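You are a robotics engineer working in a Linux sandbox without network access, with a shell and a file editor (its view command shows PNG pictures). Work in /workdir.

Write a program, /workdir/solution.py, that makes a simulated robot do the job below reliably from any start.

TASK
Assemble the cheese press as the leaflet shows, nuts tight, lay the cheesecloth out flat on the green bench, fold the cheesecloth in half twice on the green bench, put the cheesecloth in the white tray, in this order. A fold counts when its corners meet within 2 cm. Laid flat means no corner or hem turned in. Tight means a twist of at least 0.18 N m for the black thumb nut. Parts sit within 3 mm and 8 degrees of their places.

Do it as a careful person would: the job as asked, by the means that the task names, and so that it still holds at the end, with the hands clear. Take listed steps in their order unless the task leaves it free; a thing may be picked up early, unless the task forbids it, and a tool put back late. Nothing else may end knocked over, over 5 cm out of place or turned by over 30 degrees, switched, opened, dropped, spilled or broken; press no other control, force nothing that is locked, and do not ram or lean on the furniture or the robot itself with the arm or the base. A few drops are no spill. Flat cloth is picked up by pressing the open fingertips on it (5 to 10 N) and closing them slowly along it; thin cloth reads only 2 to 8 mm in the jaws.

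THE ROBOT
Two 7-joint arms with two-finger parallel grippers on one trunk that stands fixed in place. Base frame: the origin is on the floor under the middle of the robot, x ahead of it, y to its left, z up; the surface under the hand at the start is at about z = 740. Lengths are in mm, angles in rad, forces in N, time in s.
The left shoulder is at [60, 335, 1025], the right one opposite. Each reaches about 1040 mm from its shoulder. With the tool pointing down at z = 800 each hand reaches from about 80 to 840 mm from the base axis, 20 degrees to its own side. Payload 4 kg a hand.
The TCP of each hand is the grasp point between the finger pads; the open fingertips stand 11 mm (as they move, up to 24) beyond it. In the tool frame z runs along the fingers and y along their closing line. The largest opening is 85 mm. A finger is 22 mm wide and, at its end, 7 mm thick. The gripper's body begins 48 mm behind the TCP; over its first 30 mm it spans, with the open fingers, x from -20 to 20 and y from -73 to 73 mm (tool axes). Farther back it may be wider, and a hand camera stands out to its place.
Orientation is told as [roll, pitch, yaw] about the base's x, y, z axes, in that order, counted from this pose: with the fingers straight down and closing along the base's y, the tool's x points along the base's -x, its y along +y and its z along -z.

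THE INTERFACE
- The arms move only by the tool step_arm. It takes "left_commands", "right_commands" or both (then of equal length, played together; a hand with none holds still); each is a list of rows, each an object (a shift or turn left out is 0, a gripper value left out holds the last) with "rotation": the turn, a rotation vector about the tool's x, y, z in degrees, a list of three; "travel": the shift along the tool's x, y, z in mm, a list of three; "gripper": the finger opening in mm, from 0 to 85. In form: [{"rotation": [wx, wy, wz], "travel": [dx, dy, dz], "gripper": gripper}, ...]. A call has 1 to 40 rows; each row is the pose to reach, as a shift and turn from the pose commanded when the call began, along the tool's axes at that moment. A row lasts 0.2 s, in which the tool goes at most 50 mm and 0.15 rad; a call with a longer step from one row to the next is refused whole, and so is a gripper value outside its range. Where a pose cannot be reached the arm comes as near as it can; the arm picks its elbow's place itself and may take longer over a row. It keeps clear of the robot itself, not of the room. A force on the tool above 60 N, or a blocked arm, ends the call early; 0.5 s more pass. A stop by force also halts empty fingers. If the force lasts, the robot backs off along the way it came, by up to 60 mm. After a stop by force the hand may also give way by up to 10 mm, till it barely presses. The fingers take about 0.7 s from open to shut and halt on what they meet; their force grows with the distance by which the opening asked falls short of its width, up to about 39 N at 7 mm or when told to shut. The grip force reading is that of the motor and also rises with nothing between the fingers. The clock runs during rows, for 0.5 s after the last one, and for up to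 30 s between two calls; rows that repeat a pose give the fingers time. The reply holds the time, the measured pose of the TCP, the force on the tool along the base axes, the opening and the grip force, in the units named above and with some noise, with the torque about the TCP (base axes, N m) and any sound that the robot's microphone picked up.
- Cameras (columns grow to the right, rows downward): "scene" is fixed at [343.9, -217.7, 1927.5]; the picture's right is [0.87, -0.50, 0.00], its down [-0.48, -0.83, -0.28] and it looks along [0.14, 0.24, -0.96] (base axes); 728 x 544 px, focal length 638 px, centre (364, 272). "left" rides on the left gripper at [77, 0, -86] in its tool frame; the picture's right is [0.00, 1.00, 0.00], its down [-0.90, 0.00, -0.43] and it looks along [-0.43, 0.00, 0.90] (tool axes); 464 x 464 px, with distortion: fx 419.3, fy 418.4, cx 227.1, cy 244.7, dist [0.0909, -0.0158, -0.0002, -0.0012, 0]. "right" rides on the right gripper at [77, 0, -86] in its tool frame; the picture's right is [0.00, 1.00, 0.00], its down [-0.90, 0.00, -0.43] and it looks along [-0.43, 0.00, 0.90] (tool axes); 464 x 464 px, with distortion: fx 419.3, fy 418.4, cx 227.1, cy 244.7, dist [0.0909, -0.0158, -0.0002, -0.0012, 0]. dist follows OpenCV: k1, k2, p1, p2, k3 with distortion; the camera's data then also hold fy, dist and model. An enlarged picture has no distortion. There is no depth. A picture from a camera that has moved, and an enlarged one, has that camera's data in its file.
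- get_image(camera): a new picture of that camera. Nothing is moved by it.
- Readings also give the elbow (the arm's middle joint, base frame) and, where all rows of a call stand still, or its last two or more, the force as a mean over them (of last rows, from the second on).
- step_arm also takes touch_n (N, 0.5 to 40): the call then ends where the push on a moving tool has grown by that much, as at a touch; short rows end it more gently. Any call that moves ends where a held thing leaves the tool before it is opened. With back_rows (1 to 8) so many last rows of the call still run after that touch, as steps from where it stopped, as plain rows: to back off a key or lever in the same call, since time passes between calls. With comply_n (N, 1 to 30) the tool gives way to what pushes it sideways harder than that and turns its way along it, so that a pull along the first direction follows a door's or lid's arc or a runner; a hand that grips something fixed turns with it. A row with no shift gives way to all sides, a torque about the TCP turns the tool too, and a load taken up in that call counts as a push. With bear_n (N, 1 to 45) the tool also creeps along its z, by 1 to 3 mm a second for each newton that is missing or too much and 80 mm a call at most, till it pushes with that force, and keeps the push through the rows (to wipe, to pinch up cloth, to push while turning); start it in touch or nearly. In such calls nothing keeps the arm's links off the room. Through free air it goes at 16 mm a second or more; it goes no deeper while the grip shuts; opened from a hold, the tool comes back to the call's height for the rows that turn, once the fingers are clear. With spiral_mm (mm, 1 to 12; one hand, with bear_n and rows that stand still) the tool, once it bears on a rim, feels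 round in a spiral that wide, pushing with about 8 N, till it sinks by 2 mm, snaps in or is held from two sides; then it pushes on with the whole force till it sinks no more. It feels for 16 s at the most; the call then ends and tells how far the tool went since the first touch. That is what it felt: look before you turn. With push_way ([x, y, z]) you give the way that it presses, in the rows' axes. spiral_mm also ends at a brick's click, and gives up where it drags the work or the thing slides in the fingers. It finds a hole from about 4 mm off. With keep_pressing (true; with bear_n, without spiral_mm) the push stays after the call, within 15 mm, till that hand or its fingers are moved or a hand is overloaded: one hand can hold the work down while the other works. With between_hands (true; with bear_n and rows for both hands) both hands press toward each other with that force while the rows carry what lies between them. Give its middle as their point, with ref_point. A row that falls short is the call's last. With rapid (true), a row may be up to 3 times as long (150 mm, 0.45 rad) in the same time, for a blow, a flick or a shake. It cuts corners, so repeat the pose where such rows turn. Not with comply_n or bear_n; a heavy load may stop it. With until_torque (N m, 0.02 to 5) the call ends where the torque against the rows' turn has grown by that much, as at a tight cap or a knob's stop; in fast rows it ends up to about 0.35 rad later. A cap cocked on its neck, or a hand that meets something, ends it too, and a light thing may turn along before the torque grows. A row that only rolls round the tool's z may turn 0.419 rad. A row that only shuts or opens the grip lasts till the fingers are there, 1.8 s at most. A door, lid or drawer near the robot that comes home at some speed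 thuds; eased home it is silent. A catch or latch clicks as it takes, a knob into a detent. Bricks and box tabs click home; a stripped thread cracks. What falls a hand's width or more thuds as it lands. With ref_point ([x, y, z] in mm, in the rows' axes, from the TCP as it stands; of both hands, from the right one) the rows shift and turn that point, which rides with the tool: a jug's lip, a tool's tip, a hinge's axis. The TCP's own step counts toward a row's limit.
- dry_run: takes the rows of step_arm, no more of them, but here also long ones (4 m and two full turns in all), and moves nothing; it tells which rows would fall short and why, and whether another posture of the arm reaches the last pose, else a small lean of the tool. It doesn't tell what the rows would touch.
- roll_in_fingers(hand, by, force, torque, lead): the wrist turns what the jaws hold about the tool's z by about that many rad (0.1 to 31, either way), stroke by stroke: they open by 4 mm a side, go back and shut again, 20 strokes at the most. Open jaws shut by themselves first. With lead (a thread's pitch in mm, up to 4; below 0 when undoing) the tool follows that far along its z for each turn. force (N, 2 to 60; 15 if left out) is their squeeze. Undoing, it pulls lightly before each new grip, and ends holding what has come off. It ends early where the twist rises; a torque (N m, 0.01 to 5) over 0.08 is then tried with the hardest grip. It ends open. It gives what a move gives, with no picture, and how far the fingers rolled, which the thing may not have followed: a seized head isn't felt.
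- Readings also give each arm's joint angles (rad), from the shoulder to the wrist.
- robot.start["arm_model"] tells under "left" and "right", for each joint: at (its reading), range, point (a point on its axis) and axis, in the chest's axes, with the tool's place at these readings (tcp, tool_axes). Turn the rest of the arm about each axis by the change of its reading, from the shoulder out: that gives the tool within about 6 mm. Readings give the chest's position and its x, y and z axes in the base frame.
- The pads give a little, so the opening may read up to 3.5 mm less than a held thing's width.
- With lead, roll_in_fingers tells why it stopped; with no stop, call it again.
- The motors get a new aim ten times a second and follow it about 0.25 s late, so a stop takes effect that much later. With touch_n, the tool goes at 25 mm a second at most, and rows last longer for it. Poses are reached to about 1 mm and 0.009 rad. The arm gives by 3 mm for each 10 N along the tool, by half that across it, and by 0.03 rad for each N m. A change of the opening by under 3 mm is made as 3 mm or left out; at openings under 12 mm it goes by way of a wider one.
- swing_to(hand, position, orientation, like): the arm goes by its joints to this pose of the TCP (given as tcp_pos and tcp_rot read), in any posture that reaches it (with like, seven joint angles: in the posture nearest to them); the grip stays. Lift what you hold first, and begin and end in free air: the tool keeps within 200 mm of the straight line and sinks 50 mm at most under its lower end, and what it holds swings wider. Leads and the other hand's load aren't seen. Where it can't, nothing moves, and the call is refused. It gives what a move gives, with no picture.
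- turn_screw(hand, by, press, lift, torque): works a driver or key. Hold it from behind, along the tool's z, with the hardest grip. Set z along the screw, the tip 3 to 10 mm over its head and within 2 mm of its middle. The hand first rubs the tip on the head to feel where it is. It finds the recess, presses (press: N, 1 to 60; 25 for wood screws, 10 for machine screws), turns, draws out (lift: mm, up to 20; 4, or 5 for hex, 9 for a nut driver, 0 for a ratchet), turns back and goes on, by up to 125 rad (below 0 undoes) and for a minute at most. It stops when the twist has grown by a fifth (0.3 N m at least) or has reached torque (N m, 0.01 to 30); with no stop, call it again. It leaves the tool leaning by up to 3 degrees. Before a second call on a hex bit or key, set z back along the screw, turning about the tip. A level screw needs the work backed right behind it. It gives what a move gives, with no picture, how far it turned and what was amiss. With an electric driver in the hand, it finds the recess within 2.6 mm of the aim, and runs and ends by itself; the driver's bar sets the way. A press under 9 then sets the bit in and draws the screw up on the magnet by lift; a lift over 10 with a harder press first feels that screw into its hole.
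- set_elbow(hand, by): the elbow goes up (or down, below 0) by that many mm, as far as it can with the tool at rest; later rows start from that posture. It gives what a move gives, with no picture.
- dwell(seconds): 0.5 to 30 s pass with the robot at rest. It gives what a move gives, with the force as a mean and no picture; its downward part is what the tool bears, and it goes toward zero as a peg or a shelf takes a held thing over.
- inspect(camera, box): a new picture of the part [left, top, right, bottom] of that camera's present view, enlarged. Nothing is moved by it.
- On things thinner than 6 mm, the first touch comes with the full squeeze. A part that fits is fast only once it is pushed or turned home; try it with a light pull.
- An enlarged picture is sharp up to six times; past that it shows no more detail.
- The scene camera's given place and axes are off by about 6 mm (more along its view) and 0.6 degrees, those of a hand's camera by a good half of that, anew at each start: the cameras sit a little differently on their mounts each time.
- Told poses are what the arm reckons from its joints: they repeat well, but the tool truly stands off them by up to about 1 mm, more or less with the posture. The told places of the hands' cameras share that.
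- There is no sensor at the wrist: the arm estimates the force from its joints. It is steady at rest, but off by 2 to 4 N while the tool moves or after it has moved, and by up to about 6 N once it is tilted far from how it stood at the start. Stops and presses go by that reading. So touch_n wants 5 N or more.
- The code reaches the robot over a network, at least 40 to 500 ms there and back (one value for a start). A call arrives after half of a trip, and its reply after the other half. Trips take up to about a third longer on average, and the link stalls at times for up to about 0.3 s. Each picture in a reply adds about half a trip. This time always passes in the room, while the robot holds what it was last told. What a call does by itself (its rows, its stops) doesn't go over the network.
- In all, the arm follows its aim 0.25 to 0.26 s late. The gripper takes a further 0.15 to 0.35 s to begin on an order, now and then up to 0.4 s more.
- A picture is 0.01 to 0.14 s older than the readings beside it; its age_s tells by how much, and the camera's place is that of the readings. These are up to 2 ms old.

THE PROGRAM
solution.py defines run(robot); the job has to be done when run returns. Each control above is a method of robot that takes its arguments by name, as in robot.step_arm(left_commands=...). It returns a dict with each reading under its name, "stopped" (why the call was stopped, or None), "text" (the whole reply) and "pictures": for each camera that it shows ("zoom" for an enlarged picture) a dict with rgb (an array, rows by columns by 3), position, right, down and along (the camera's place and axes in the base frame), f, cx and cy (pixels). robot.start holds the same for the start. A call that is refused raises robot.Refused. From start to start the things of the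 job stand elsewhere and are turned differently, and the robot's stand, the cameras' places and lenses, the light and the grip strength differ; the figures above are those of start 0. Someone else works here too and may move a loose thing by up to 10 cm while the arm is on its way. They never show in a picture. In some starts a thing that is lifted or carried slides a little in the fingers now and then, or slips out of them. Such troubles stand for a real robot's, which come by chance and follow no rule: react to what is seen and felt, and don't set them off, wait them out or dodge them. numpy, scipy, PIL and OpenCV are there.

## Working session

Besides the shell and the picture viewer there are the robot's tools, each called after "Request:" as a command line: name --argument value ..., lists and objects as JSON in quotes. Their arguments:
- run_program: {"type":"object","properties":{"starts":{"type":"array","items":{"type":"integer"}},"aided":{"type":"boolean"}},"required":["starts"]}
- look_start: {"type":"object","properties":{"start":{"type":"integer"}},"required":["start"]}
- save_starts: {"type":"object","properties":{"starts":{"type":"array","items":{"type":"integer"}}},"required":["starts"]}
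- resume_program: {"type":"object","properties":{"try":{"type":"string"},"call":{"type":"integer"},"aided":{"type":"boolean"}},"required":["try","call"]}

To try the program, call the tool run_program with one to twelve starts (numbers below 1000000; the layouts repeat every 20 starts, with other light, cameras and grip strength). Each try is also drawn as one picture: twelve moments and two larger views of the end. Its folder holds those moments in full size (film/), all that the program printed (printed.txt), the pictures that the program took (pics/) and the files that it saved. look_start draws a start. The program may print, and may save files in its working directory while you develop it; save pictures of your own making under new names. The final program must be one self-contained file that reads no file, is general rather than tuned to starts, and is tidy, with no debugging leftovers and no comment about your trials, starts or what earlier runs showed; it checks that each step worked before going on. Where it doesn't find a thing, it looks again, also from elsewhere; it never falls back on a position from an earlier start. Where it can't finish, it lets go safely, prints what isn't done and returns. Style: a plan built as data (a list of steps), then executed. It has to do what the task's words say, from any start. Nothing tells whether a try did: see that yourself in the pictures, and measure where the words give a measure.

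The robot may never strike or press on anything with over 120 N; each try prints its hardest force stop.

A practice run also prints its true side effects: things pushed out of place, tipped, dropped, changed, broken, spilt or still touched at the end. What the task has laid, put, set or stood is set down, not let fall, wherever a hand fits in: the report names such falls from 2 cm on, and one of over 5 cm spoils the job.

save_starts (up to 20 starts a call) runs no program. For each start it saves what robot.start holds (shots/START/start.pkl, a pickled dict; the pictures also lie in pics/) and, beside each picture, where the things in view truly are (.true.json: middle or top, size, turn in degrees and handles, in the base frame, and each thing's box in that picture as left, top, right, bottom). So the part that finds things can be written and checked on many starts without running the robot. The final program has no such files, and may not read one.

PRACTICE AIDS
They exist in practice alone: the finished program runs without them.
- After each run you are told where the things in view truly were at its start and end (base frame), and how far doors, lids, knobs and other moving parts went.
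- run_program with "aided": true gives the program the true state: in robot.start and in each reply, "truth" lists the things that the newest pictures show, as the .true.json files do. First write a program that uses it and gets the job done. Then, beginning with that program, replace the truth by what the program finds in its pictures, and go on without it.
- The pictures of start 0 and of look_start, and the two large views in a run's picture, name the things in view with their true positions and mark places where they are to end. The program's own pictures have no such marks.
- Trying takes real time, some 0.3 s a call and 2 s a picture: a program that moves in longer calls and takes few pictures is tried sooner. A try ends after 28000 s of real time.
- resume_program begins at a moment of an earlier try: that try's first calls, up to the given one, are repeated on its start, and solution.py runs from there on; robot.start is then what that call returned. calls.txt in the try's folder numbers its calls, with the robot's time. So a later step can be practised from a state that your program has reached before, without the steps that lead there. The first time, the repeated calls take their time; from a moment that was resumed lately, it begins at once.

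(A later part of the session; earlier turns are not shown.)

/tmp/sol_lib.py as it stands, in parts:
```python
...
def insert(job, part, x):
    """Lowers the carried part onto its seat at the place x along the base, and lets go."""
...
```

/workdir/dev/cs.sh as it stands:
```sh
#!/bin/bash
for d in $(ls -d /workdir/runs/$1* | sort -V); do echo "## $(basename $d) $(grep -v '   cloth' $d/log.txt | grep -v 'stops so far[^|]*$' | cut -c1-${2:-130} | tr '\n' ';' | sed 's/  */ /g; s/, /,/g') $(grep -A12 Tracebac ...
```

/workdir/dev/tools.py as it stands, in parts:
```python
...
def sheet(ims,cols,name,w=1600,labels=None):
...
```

```bash
cd /workdir; dev/cs.sh 028; python3 - <<'E'
import sys; sys.path.insert(0,'/workdir/dev')
from tools import *
ims=[];L=[]
for n in (35,55,75,95,115,135,155):
    fs=sorted(glob.glob(f'/workdir/runs/028_start{n}/s[0-9]*.png'))[2:10]
    for k in range(8):
        im=np.array(Image.open(fs[k])) if k<len(fs) else np.zeros((9,9,3),'u1'); h,w=im.shape[:2]; m=min(h,w)
        ims.append(cv2.resize(im[:m,(w-m)//2:(w+m)//2],(240,240),interpolation=cv2.INTER_AREA)); L.append(n if k==0 else '')
sheet(ims,8,'a',1760,labels=L)
E
```

```text
## 028_start35 V 4 44 0.2 50 16; g 4.3 2.0; g 2.0 2.0;flat [-135,-148]; g 4.9 5.2; g 2.0 2.0; g 2.0 2.0;F1 [156,320] miss [11,-9] [2,-8]; g 2.0 3.2; g 2.0 2.3; g 2.0 2.3;H2 x [53,55,55,50] z [-141,-137,-150,-143]; g 2.0 2.3;F2 [148,161] SPREAD 32 x [-6,10,7,-11] y [-6,2,15,-12]; g 6.7 7.2; g 2.3 6.4; g 2.3 6.4;H3 x [37,63,43,34] z [-136,-109,-141,-130]; g 2.3 6.4;TRAY [134,146] SPREAD 43 x [-5,10,3,-9] y [-24,16,13,-6]; 
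## 028_start55 V 8 44 0.2 56 20; g 4.0 2.0; g 2.0 2.0;flat [-146,-153]; g 2.0 5.6; #23 step_arm: stopped in row 5 (right hand): the held thing left the tool; g 2.0 0.0;TROUBLE the right hand does not hold the cloth; 
## 028_start75 V 4 56 0.2 50 16; g 3.2 2.0; g 1.6 2.0;flat [-136,-147]; g 5.2 2.0; g 2.0 2.0; g 2.0 2.0;F1 [155,306] miss [14,-15] [103,45]; g 3.6 2.4; g 3.6 2.4; g 3.6 2.4;H2 x [72,72,48,62] z [-133,-126,-149,-127]; g 3.6 2.4;F2 [155,159] SPREAD 30 x [4,9,-11,-3] y [-6,-4,18,-8]; g 6.4 4.8; g 2.4 2.0; g 2.4 2.0;H3 x [49,79,37,59] z [-148,-102,-144,-135]; g 2.4 2.0;TRAY [154,155] SPREAD 83 x [0,29,-32,4] y [-24,45,-12,-10]; 
## 028_start95 V 8 56 0.2 60 22; g 1.6 1.9; g 1.6 1.9;flat [-148,-150]; g 1.6 1.9; g 1.6 1.9; g 1.6 1.9;F1 [155,320] miss [12,-22] [2,-11]; g 4.1 9.7; g 2.7 9.2; g 2.7 9.2;H2 x [47,58,6,-4] z [-141,-129,-169,-167]; g 2.7 9.2;F2 [152,171] SPREAD 73 x [23,29,-15,-36] y [-7,-20,14,13]; g 4.3 6.5; g 4.1 3.2; g 4.1 3.2;H3 x [89,72,2,11] z [-116,-94,-135,-157]; g 4.1 3.2;TRAY [164,162] SPREAD 105 x [43,36,-43,-36] y [-1,46,-15,-30]; 
## 028_start115 V 14 56 0.2 50 20; g 3.1 1.9; g 2.4 1.9;flat [-147,-150]; g 1.9 1.9; g 1.9 1.9; g 1.9 1.9;F1 [154,323] miss [14,-16] [18,-15]; g 5.5 12.0; g 2.4 11.5; g 2.4 11.5;H2 x [63,80,11,-70] z [-140,-125,-183,-183]; g 2.4 11.5;F2 [172,170] SPREAD 173 x [42,66,-8,-100] y [-14,-34,34,16]; g 3.1 2.9; g 2.9 2.9; g 2.9 2.9;H3 x [79,97,5,-58] z [-113,-94,-152,-142]; g 2.9 2.9; #70 step_arm: left hand out of reach,approached as far as the arm can: row 4 (row 4: the arm would meet the other arm; short by; q [-1.96,-0.68,-2.45,1.49,-0.99,0.8,-0.08] [0.45,0.98,0.1,0.67,0.28,1.9,-0.46];TROUBLE the cloth was not found; #72 step_arm: left hand out of reach,approached as far as the arm can: row 1 (row 1: the arm would meet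 the other arm; short by; q [-1.96,-0.68,-2.45,1.48,-0.99,0.8,-0.08] [0.45,0.98,0.1,0.65,0.28,1.92,-0.46]; 
## 028_start135 V 4 76 0.2 56 16; g 2.4 2.4; g 2.0 2.4;flat [-147,-152]; g 6.5 2.4; #23 step_arm: stopped in row 3 (left hand): the held thing left the tool; g 0.0 2.4;TROUBLE the left hand does not hold the cloth; 
## 028_start155 V 6 50 0.05 50 16; g 2.7 3.6; g 2.3 2.3;flat [-146,-151]; g 2.1 5.2; g 2.1 2.1; g 2.1 2.1;F1 [155,325] miss [2,-12] [6,-14]; #31 step_arm: left hand out of reach,approached as far as the arm can: row 17 (row 17: the arm would meet the other arm; short ; q [-1.46,-0.6,-1.92,1.9,-0.52,0.76,-0.28] [0.65,0.98,0.29,0.69,-0.26,1.54,-0.48]; g 2.1 12.0; g 2.1 12.0; g 2.1 12.0;H2 x [65,79,-33,-67] z [-141,-123,-181,-182]; g 2.1 12.0;F2 [182,119] SPREAD 244 x [96,106,-128,-74] y [-2,-17,54,-35]; g 6.3 3.6; g 2.3 3.6; g 2.3 3.6;H3 x [120,84,-112,-97] z [-99,-97,-119,-146]; g 2.3 3.1;TRAY [217,121] SPREAD 221 x [106,90,-115,-80] y [-6,36,4,-34]; 
```

```bash
cd /workdir; ls; ls dev; wc -l dev/*.py; ls runs | tail -10
```

```text
__pycache__
dev
pics
runs
shots
solution.py
start0
v
10_core.py
20_vision.py
25_models.py
30_parts.py
35_job.py
40_press.py
50_cloth.py
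80_exec.py
aid.py
base0.py
build.sh
cdev.py
cl.py
cl2.py
cs.sh
dims.py
main_c1.py
main_c10.py
main_c11.py
main_c12.py
main_c13.py
main_c2.py
main_c3.py
main_c4.py
main_c5.py
main_c6.py
main_c7.py
main_c8.py
main_c9.py
main_data.py
main_p1.py
main_p2.py
main_p3.py
main_p4.py
main_p5.py
main_p6.py
show.py
sum.sh
tools.py
trace.py
   289 dev/10_core.py
    91 dev/20_vision.py
   269 dev/25_models.py
    26 dev/30_parts.py
    69 dev/35_job.py
   403 dev/40_press.py
   216 dev/50_cloth.py
    45 dev/80_exec.py
    51 dev/aid.py
    39 dev/base0.py
    33 dev/cdev.py
    49 dev/cl.py
    31 dev/cl2.py
    36 dev/dims.py
    32 dev/main_c1.py
    41 dev/main_c10.py
    24 dev/main_c11.py
    27 dev/main_c12.py
    43 dev/main_c13.py
    51 dev/main_c2.py
    50 dev/main_c3.py
    70 dev/main_c4.py
    19 dev/main_c5.py
    85 dev/main_c6.py
    83 dev/main_c7.py
    40 dev/main_c8.py
    57 dev/main_c9.py
    37 dev/main_data.py
    42 dev/main_p1.py
    16 dev/main_p2.py
    30 dev/main_p3.py
    35 dev/main_p4.py
    46 dev/main_p5.py
    11 dev/main_p6.py
     5 dev/show.py
    35 dev/tools.py
    47 dev/trace.py
  2573 total
027_start55
027_start75
027_start95
028_start115
028_start135
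028_start155
028_start35
028_start55
028_start75
028_start95
```

View /workdir/v/a.png

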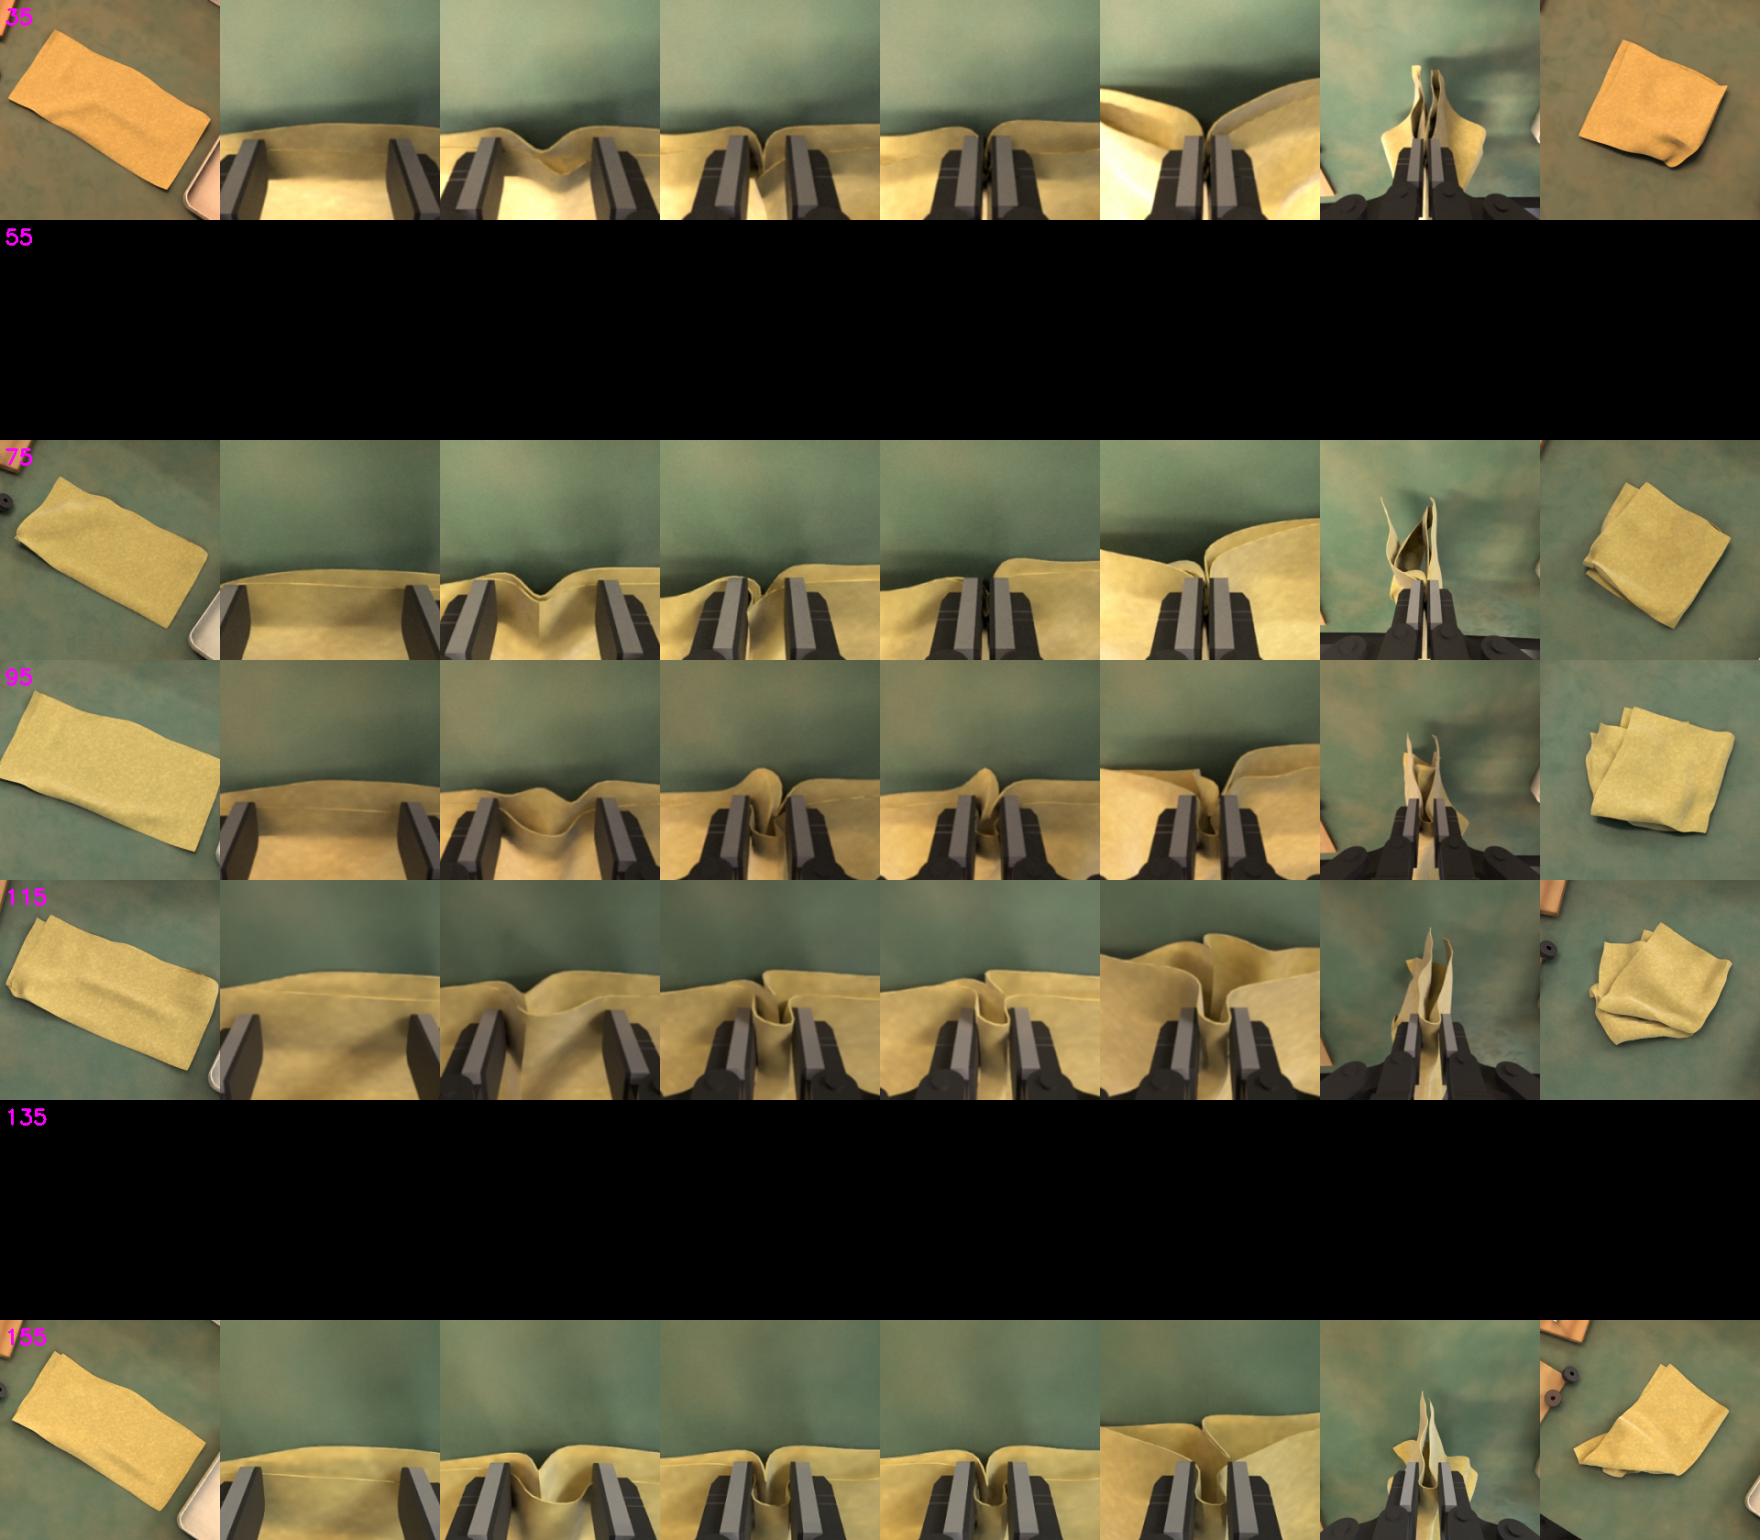

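```bash
cd /workdir; cat dev/10_core.py dev/50_cloth.py
```

```text
"""Assemble the cheese press, then spread, fold and put away the cheesecloth.

Lengths are in mm and angles in rad, in the robot's base frame unless a name says otherwise.
"""
import math
from dataclasses import dataclass, field

import cv2
import numpy as np
from scipy import ndimage
from scipy.optimize import least_squares
from scipy.spatial.transform import Rotation

PI = math.pi
HANDS = ("left", "right")
SIDE = {"left": 1.0, "right": -1.0}
UP = np.array([0.0, 0.0, 1.0])
FINGERS_DOWN = np.diag([-1.0, 1.0, -1.0])
BENCH = 740.0
TRAVEL_Z = 975.0


class Trouble(Exception):
    """A step did not work out; it may be tried again."""


# ---------------------------------------------------------------- geometry

def vec(*values):
    return np.array(values, float)


def norm(v):
    return float(np.linalg.norm(v))


def unit(v):
    return np.asarray(v, float) / max(norm(v), 1e-9)


def at_height(point, z):
    return vec(point[0], point[1], z)


def heading(v):
    return math.atan2(v[1], v[0])


def along(angle):
    return vec(math.cos(angle), math.sin(angle), 0.0)


def wrap(angle, period=2 * PI):
    return (angle + period / 2) % period - period / 2


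def turned(rotvec):
    return Rotation.from_rotvec(rotvec).as_matrix()


def about_z(angle):
    return turned(UP * angle)


def rotvec_of(matrix):
    return Rotation.from_matrix(matrix).as_rotvec()


def swing(a, b):
    """The smallest rotation, as a vector, that takes direction a to direction b."""
    axis = np.cross(a, b)
    return unit(axis) * math.atan2(norm(axis), float(np.dot(a, b)))


@dataclass
class Frame:
    """A rigid placement: origin p, and the axes as the columns of R."""
    p: np.ndarray
    R: np.ndarray = field(default_factory=lambda: np.eye(3))

    def __matmul__(self, other):
        return Frame(self.p + self.R @ other.p, self.R @ other.R)

    def inverse(self):
        return Frame(-self.R.T @ self.p, self.R.T)

    def place(self, points):
        return np.asarray(points, float) @ self.R.T + self.p

    def local(self, points):
        return (np.asarray(points, float) - self.p) @ self.R

    def nudged(self, step):
        return Frame(self.p + step[:3], turned(step[3:6]) @ self.R)

    @property
    def yaw(self):
        return heading(self.R[:, 0])

    @property
    def tilt(self):
        return math.acos(min(1.0, abs(self.R[2, 2])))


@dataclass
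class Pose:
    """A tool pose. Its yaw is not wrapped: 0 and 2 pi are the two ends of the wrist's travel."""
    p: np.ndarray
    yaw: float = PI
    lean: np.ndarray = field(default_factory=lambda: np.zeros(3))

    @staticmethod
    def of(frame, near_yaw):
        lean = swing(-UP, frame.R[:, 2])
        yaw = heading((turned(-lean) @ frame.R @ FINGERS_DOWN)[:, 0])
        return Pose(frame.p.copy(), near_yaw + wrap(yaw - near_yaw), lean)

    @property
    def frame(self):
        return Frame(self.p, turned(self.lean) @ about_z(self.yaw) @ FINGERS_DOWN)

    def shifted(self, shift):
        return Pose(self.p + shift, self.yaw, self.lean)

    def at(self, z):
        return Pose(at_height(self.p, z), self.yaw, self.lean)

    def toward(self, other, share):
        return Pose(self.p + (other.p - self.p) * share, self.yaw + (other.yaw - self.yaw) * share,
                    self.lean + (other.lean - self.lean) * share)


def shoulder(hand):
    return vec(60.0, 335.0 * SIDE[hand], 1025.0)


def easy_yaw(hand, point):
    """The yaw at which the wrist is in the middle of its travel over this point."""
    return PI + heading(point - shoulder(hand))


def nearest_yaw(yaw, wanted, period=2 * PI):
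    return wanted + wrap(yaw - wanted, period)


def stretch(hand, pose):
    """How far the wrist is from the shoulder in this pose."""
    return norm(pose.p - 310 * pose.frame.R[:, 2] - shoulder(hand))


def within_reach(hand, pose):
    """The pose, leaning toward the shoulder or away from it as far as the arm needs."""
    inward = np.cross(UP, unit(at_height(shoulder(hand) - pose.p, 0)))
    way = inward if stretch(hand, pose) > 500 else -inward
    for angle in np.arange(0, 1.2, 0.02):
        leaning = Pose(pose.p, pose.yaw, pose.lean + way * angle)
        if 248 < stretch(hand, leaning) < 724:
            break
    return leaning


# ---------------------------------------------------------------- the arms

class Arms:
    """Moves the two arms in base-frame poses and keeps their latest readings."""

    def __init__(self, robot):
        self.robot = robot
        self.reading = robot.start
        self.aim = {}
        for hand in HANDS:
            self.resync(hand)

    def call(self, name, **arguments):
        try:
            reply = getattr(self.robot, name)(**arguments)
        except self.robot.Refused as refusal:
            raise Trouble(f"{name} was refused: {refusal}") from refusal
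        if "left_tcp_pos" in reply:
            self.reading = reply
        return reply

    def tool(self, hand):
        turn = Rotation.from_euler("xyz", self.reading[hand + "_tcp_rot"]).as_matrix()
        return Frame(vec(*self.reading[hand + "_tcp_pos"]), turn @ FINGERS_DOWN)

    def joints(self, hand):
        return vec(*self.reading[hand + "_joint angles"])

    def gap(self, hand):
        return float(self.reading[hand + "_finger_gap"])

    def force(self, hand):
        return vec(*self.reading.get(hand + "_mean force", self.reading[hand + "_ft_force"]))

    def resync(self, hand):
        """Takes the measured pose as the aim. The last joint tells how far the wrist is wound."""
        tool = self.tool(hand)
        self.aim[hand] = Pose.of(tool, easy_yaw(hand, tool.p) - SIDE[hand] * self.joints(hand)[6])

    def rows(self, hand, poses, grips=None):
        start = self.aim[hand].frame.inverse()
        rows = []
        for i, pose in enumerate(poses):
            step = start @ pose.frame
            rows.append({"travel": step.p.tolist(), "rotation": np.degrees(rotvec_of(step.R)).tolist()})
            if grips is not None and grips[i] is not None:
                rows[-1]["gripper"] = float(grips[i])
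        return rows

    def play(self, paths, grips=None, **options):
        """Runs one pose a row for each hand in paths. Returns why it was stopped, or None."""
        for first in range(0, len(next(iter(paths.values()))), 40):
            part = slice(first, first + 40)
            commands = {hand + "_commands": self.rows(hand, path[part], grips and grips[part])
                        for hand, path in paths.items()}
            reply = self.call("step_arm", **commands, **options)
            stopped = reply["stopped"] or ("out of reach" if "out of reach" in reply["text"] else None)
            for hand, path in paths.items():
                self.aim[hand] = path[part][-1]
                if stopped or "bear_n" in options:
                    self.resync(hand)
            if stopped:
                return stopped
        return None

    def trace(self, routes, speed):
        """Cuts routes (equally many way poses for each hand) into rows."""
        paths = {hand: [] for hand in routes}
        here = {hand: self.aim[hand] for hand in routes}
        for goals in zip(*routes.values()):
            count = 1
            for hand, goal in zip(routes, goals):
                turn = abs(goal.yaw - here[hand].yaw) + norm(goal.lean - here[hand].lean)
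                count = max(count, math.ceil(norm(goal.p - here[hand].p) / (0.2 * speed)), math.ceil(turn / 0.14))
            for hand, goal in zip(routes, goals):
                paths[hand] += [here[hand].toward(goal, (i + 1) / count) for i in range(count)]
                here[hand] = goal
        return paths

    def move_both(self, routes, speed=230.0, grip=None, rest=0, **options):
        paths = self.trace(routes, speed)
        paths = {hand: path + path[-1:] * rest for hand, path in paths.items()}
        count = len(next(iter(paths.values())))
        return self.play(paths, None if grip is None else [grip] * count, **options)

    def move(self, hand, *route, **options):
        return self.move_both({hand: route}, **options)

    def grip(self, hand, opening):
        return self.play({hand: [self.aim[hand]] * 2}, [opening] * 2)

    def settle(self, hand, pose):
        """Goes to the pose and takes out what the readings show of the remaining error."""
        self.move(hand, pose, speed=100)
        for _ in range(3):
            tool, aim = Pose.of(self.tool(hand), pose.yaw), self.aim[hand]
            if norm((tool.p - pose.p)[:2]) < 0.3 and abs(tool.yaw - pose.yaw) < 0.003:
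                return
            self.move(hand, Pose(aim.p + pose.p - tool.p, aim.yaw + pose.yaw - tool.yaw, aim.lean))

    def lower(self, hand, z, touch=7.0, speed=25.0):
        """Feels its way straight down to z. Returns how far above z it ended."""
        self.move(hand, self.aim[hand].at(z), speed=speed, touch_n=touch)
        return self.tool(hand).p[2] - z

    def press_down(self, paths, force, grips=None, **options):
        """Runs the paths while the hands push down with this force."""
        frame = self.aim[next(iter(paths))].frame
        return self.play(paths, grips, bear_n=force, push_way=(frame.R.T @ -UP).tolist(), **options)

    def crossing(self, hand, pose, height):
        """A route to the pose that goes up to this height, across and down."""
        here = self.aim[hand]
        top = [here.at(max(here.p[2], height)), pose.at(max(pose.p[2], height))]
        return [within_reach(hand, way) for way in top] + [pose]

    def travel(self, hand, pose, height=TRAVEL_Z, **options):
        stopped = self.move(hand, *self.crossing(hand, pose, height), **options)
        if stopped and norm(self.tool(hand).p - pose.p) > 8:
            raise Trouble(f"the {hand} hand did not get through: {stopped}")

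    def park(self, **options):
        """Takes both arms out of the scene camera's way."""
        spots = {hand: Pose(vec(270, 560 * SIDE[hand], 1100), PI + 0.7 * SIDE[hand]) for hand in HANDS}
        routes = {hand: self.crossing(hand, spot, TRAVEL_Z) for hand, spot in spots.items()
                  if norm(self.aim[hand].p - spot.p) > 5}
        if routes:
            self.move_both(routes, **options)


# ---------------------------------------------------------------- the cloth: seeing it

CLOTH = 310.0
CLOTH_TOP = BENCH + 3
CORNERS = ((1, -1), (1, 1), (-1, 1), (-1, -1))


@dataclass
class Sheet:
    """The cloth from above: its outline, and the rectangle that fits it, with x about away from the robot."""
    outline: np.ndarray
    frame: Frame
    size: np.ndarray

    @staticmethod
    def of(outline):
        yaw = wrap(math.radians(cv2.minAreaRect(outline[:, :2].astype(np.float32))[2]), PI / 2)
        frame = Frame(outline.mean(axis=0), about_z(yaw))
        for _ in range(3):
            local, turns, ends = frame.local(outline), [], []
            for axis in (0, 1):
                across = local[:, 1 - axis]
                middle = np.abs(across) < 0.8 * np.percentile(np.abs(across), 90)
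                for side in (-1, 1):
                    edge = middle & (local[:, axis] * side > 0)
                    slope, end = np.polyfit(across[edge], local[edge, axis], 1)
                    turns.append((slope if axis else -slope, edge.sum()))
                    ends.append(end)
            ends = np.reshape(ends, (2, 2))
            turn = np.average([turn for turn, _ in turns], weights=[count ** 2.0 for _, count in turns])
            frame = frame @ Frame(vec(*ends.mean(axis=1), 0), about_z(turn))
        return Sheet(outline, frame, ends[:, 1] - ends[:, 0])

    @property
    def corners(self):
        """Far right, far left, near left and near right."""
        local = self.frame.local(self.outline)[:, :2]
        return self.outline[[np.argmax(local @ signs) for signs in CORNERS]]

    @property
    def area(self):
        return cv2.contourArea(self.outline[:, :2].astype(np.float32))

    def span(self, axis, place):
        """The two ends of the cloth along one of its axes, on the line that is this far from its middle."""
        local = self.frame.local(self.outline)
        strip = np.abs(local[:, 1 - axis] - place) < 15
        return [self.frame.place(local[strip & (local[:, axis] * side > 0)].mean(axis=0)) for side in (-1, 1)]


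def cloth_mask(view):
    tints = view.bench_tints(1.2)
    return cleaned((tints[..., 1] < -0.15) & (-tints[..., 1] > 0.62 * tints[..., 0]), 5)


def cloth_outline(view):
    for contour in contours_of(cloth_mask(view))[:1]:
        outline = view.on_level(contour, CLOTH_TOP)
        if cv2.contourArea(outline[:, :2].astype(np.float32)) > 0.1 * CLOTH ** 2:
            return outline
    raise Trouble("the cloth was not found")


def see_cloth(job):
    rough = cloth_outline(job.survey())
    low, high = rough.min(axis=0), rough.max(axis=0)
    return Sheet.of(cloth_outline(job.zoom((low + high) / 2, *((high - low)[:2] / 2 + 30))))


# ---------------------------------------------------------------- the cloth: holding it

TIP = fingertip(0)


def tips_at(hand, point, yaw, lean=np.zeros(3)):
    """The pose in which the shut fingertips are at the point, leaning more if the arm needs that."""
    lean = within_reach(hand, Pose(point + turned(lean) @ UP * TIP, yaw, lean)).lean
    return Pose(point + turned(lean) @ UP * TIP, yaw, lean)


def by_hand(*stages):
    """Turns a list of poses for both hands into a route for each."""
    return {hand: [stage[hand] for stage in stages] for hand in stages[0]}


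def raise_hands(job, height):
    arms = job.arms
    arms.move_both({hand: [within_reach(hand, arms.aim[hand].at(max(height, arms.aim[hand].p[2])))] for hand in HANDS})


def pinch(job, poses, opening, force, sweeps=None, step=6):
    """Presses the open fingers on the cloth and shuts them slowly.

    A hand with a sweep moves that way meanwhile, so that one finger stays put and the other scoops an edge up.
    """
    arms = job.arms
    touch = {}
    for hand, pose in poses.items():
        lean = norm(pose.lean)
        touch[hand] = pose.shifted(UP * (11 * math.sin(lean) - (TIP - fingertip(opening)) * math.cos(lean)))
    arms.move_both({hand: [pose.shifted(UP * rise) for rise in (40, 8, 4, 1)] for hand, pose in touch.items()}, grip=opening)
    arms.play({hand: [arms.aim[hand]] * 4 for hand in poses}, bear_n=force)
    gaps = [*np.linspace(opening, 14, math.ceil((opening - 14) / step) + 1)[1:], 0, 0, 0, 0]
    paths = {}
    for hand in poses:
        start, sweep = arms.aim[hand], sweeps[hand] if sweeps else 0
        paths[hand] = [start.shifted(sweep * (opening - gap) / 2 + UP * 0.7 * (fingertip(gap + step) - fingertip(opening)))
                       for gap in gaps]
    arms.play(paths, gaps, bear_n=force)


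def check_holding(job):
    for hand in HANDS:
        if not 1.2 < job.arms.gap(hand) < 16:
            raise Trouble(f"the {hand} hand does not hold the cloth")


def open_along(job, ways, opening):
    """Opens the fingers while each hand moves its way by half the opening."""
    arms = job.arms
    gaps = [*np.linspace(14, opening, math.ceil((opening - 14) / 8) + 1), opening]
    arms.play({hand: [arms.aim[hand].shifted(way * gap / 2) for gap in gaps] for hand, way in ways.items()}, gaps)


# ---------------------------------------------------------------- the cloth: laying it out

CORNER_OPENING = 38.0
HEM_HALF = CLOTH / 2 - CORNER_OPENING + 2


def take_near_corners(job, sheet):
    """Scoops the two near corners up from the sides."""
    corners = dict(zip(HANDS, sheet.corners[2:]))
    hem = heading(corners["left"] - corners["right"]) - PI / 2
    poses, sweeps = {}, {}
    for hand, skew in zip(HANDS, (0.2, 0.0)):
        sweeps[hand] = along(hem + skew - SIDE[hand] * PI / 2)
        spot = corners[hand] + along(hem + skew) * 4 + sweeps[hand] * (CORNER_OPENING / 2 - 2)
        poses[hand] = tips_at(hand, at_height(spot, BENCH), nearest_yaw(hem + skew + PI, PI))
    job.arms.move_both({hand: [pose.at(TRAVEL_Z)] for hand, pose in poses.items()}, grip=CORNER_OPENING)
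    pinch(job, poses, CORNER_OPENING, 7, sweeps)
    check_holding(job)


def spread_on(job, lane):
    """Lets the held cloth hang out, and draws it onto the lane from its far end."""
    def hem(x, z, lean=0.0, half=HEM_HALF):
        return {hand: tips_at(hand, lane.place(vec(x, half * SIDE[hand], z)), PI + lane.yaw, lane.R @ vec(0, -lean, 0))
                for hand in HANDS}

    arms = job.arms
    near = lane.local(arms.aim["left"].p + arms.aim["right"].p - lane.p)[0] / 2
    arms.move_both({hand: [arms.aim[hand].at(800)] for hand in HANDS}, speed=100)
    arms.move_both(by_hand(hem(near + 40, 135, half=HEM_HALF - 5), hem(40, 320), hem(200, 320, 0.2)), speed=200, rest=1)
    check_holding(job)
    arms.move_both(by_hand(hem(200, 296, 0.2), hem(-20, 46), hem(-70, 13), hem(-121, 11)), speed=150, rest=1)
    arms.move_both(by_hand(hem(-126, 3)), speed=80)
    open_along(job, {hand: lane.R[:, 1] * SIDE[hand] for hand in HANDS}, 46)
    arms.play({hand: [arms.aim[hand].shifted(lane.R[:, 0] * -way) for way in (0, 0, 5, 10, 15, 20, 25)] for hand in HANDS}, bear_n=3)


# ---------------------------------------------------------------- the cloth: folding it

@dataclass
class Hold:
    """How the hands hold a crease: how far each is from its middle and leans outward, and how they face."""
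    half: float
    splay: dict
    facing: dict

    def poses(self, middle, angle, roll=0.0):
        """Both hands' poses on a crease that runs at this angle from the right hand to the left, rolled about it."""
        poses = {}
        for hand in HANDS:
            out, yaw = along(angle) * SIDE[hand], angle + self.facing[hand]
            turn = turned(along(angle) * roll) @ turned(np.cross(UP, out) * self.splay[hand]) @ about_z(yaw) @ FINGERS_DOWN
            level = Pose.of(Frame(middle, turn), yaw)
            poses[hand] = tips_at(hand, middle + out * self.half, level.yaw, level.lean)
        return poses


WIDE = Hold(122, {"left": 0.0, "right": 0.0}, {"left": 0.0, "right": PI})
NARROW = Hold(50, {"left": 0.3, "right": 0.2}, {"left": 0.0, "right": 0.0})


def lift_by_crease(job, hold, middle, angle, opening, force, step=6, sweep=np.zeros(3), taut=0):
    """Pinches the cloth across a line and lifts it till both halves hang down."""
    arms = job.arms
    poses = hold.poses(middle, angle)
    outside = {hand: pose.shifted(along(angle) * 50 * SIDE[hand]) for hand, pose in poses.items()}
    arms.move_both({hand: [within_reach(hand, outside[hand].at(960)), poses[hand].at(860)] for hand in HANDS}, grip=opening)
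    pinch(job, poses, opening, force, dict.fromkeys(HANDS, sweep), step=step)
    check_holding(job)
    middle = middle + sweep * opening / 2
    hold.half += taut
    arms.move_both(by_hand(*(hold.poses(at_height(middle, BENCH + z), angle) for z in (25, 190))), speed=130)
    check_holding(job)


def lay_down(job, hold, end, angle, way, depth, drag=50, roll=0.55, height=8, opening=30, clear=10):
    """Draws the hanging cloth down, hems first, till its crease is at end. way is +1 or -1 for the side it comes from."""
    ahead = along(angle - way * PI / 2)

    def crease(back, z, share=0.0):
        return hold.poses(end - ahead * (back + depth) + UP * z, angle, way * roll * share)

    arms, length = job.arms, CLOTH / 2 + 8 - depth
    arms.move_both(by_hand(crease(length + drag, 190)), speed=130, rest=2)
    check_holding(job)
    arms.move_both(by_hand(crease(length + drag, length + 15), crease(20 + 0.6 * drag, 45, 0.7),
                           crease(12, height + 4, 1), crease(0, height, 1)), speed=120, rest=1)
    open_along(job, dict.fromkeys(HANDS, ahead + UP * math.sin(roll)), opening)
    arms.move_both({hand: [arms.aim[hand].shifted(ahead * clear), within_reach(hand, arms.aim[hand].shifted(ahead * (clear + 10) + UP * 30))]
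                    for hand in HANDS}, speed=100)
```

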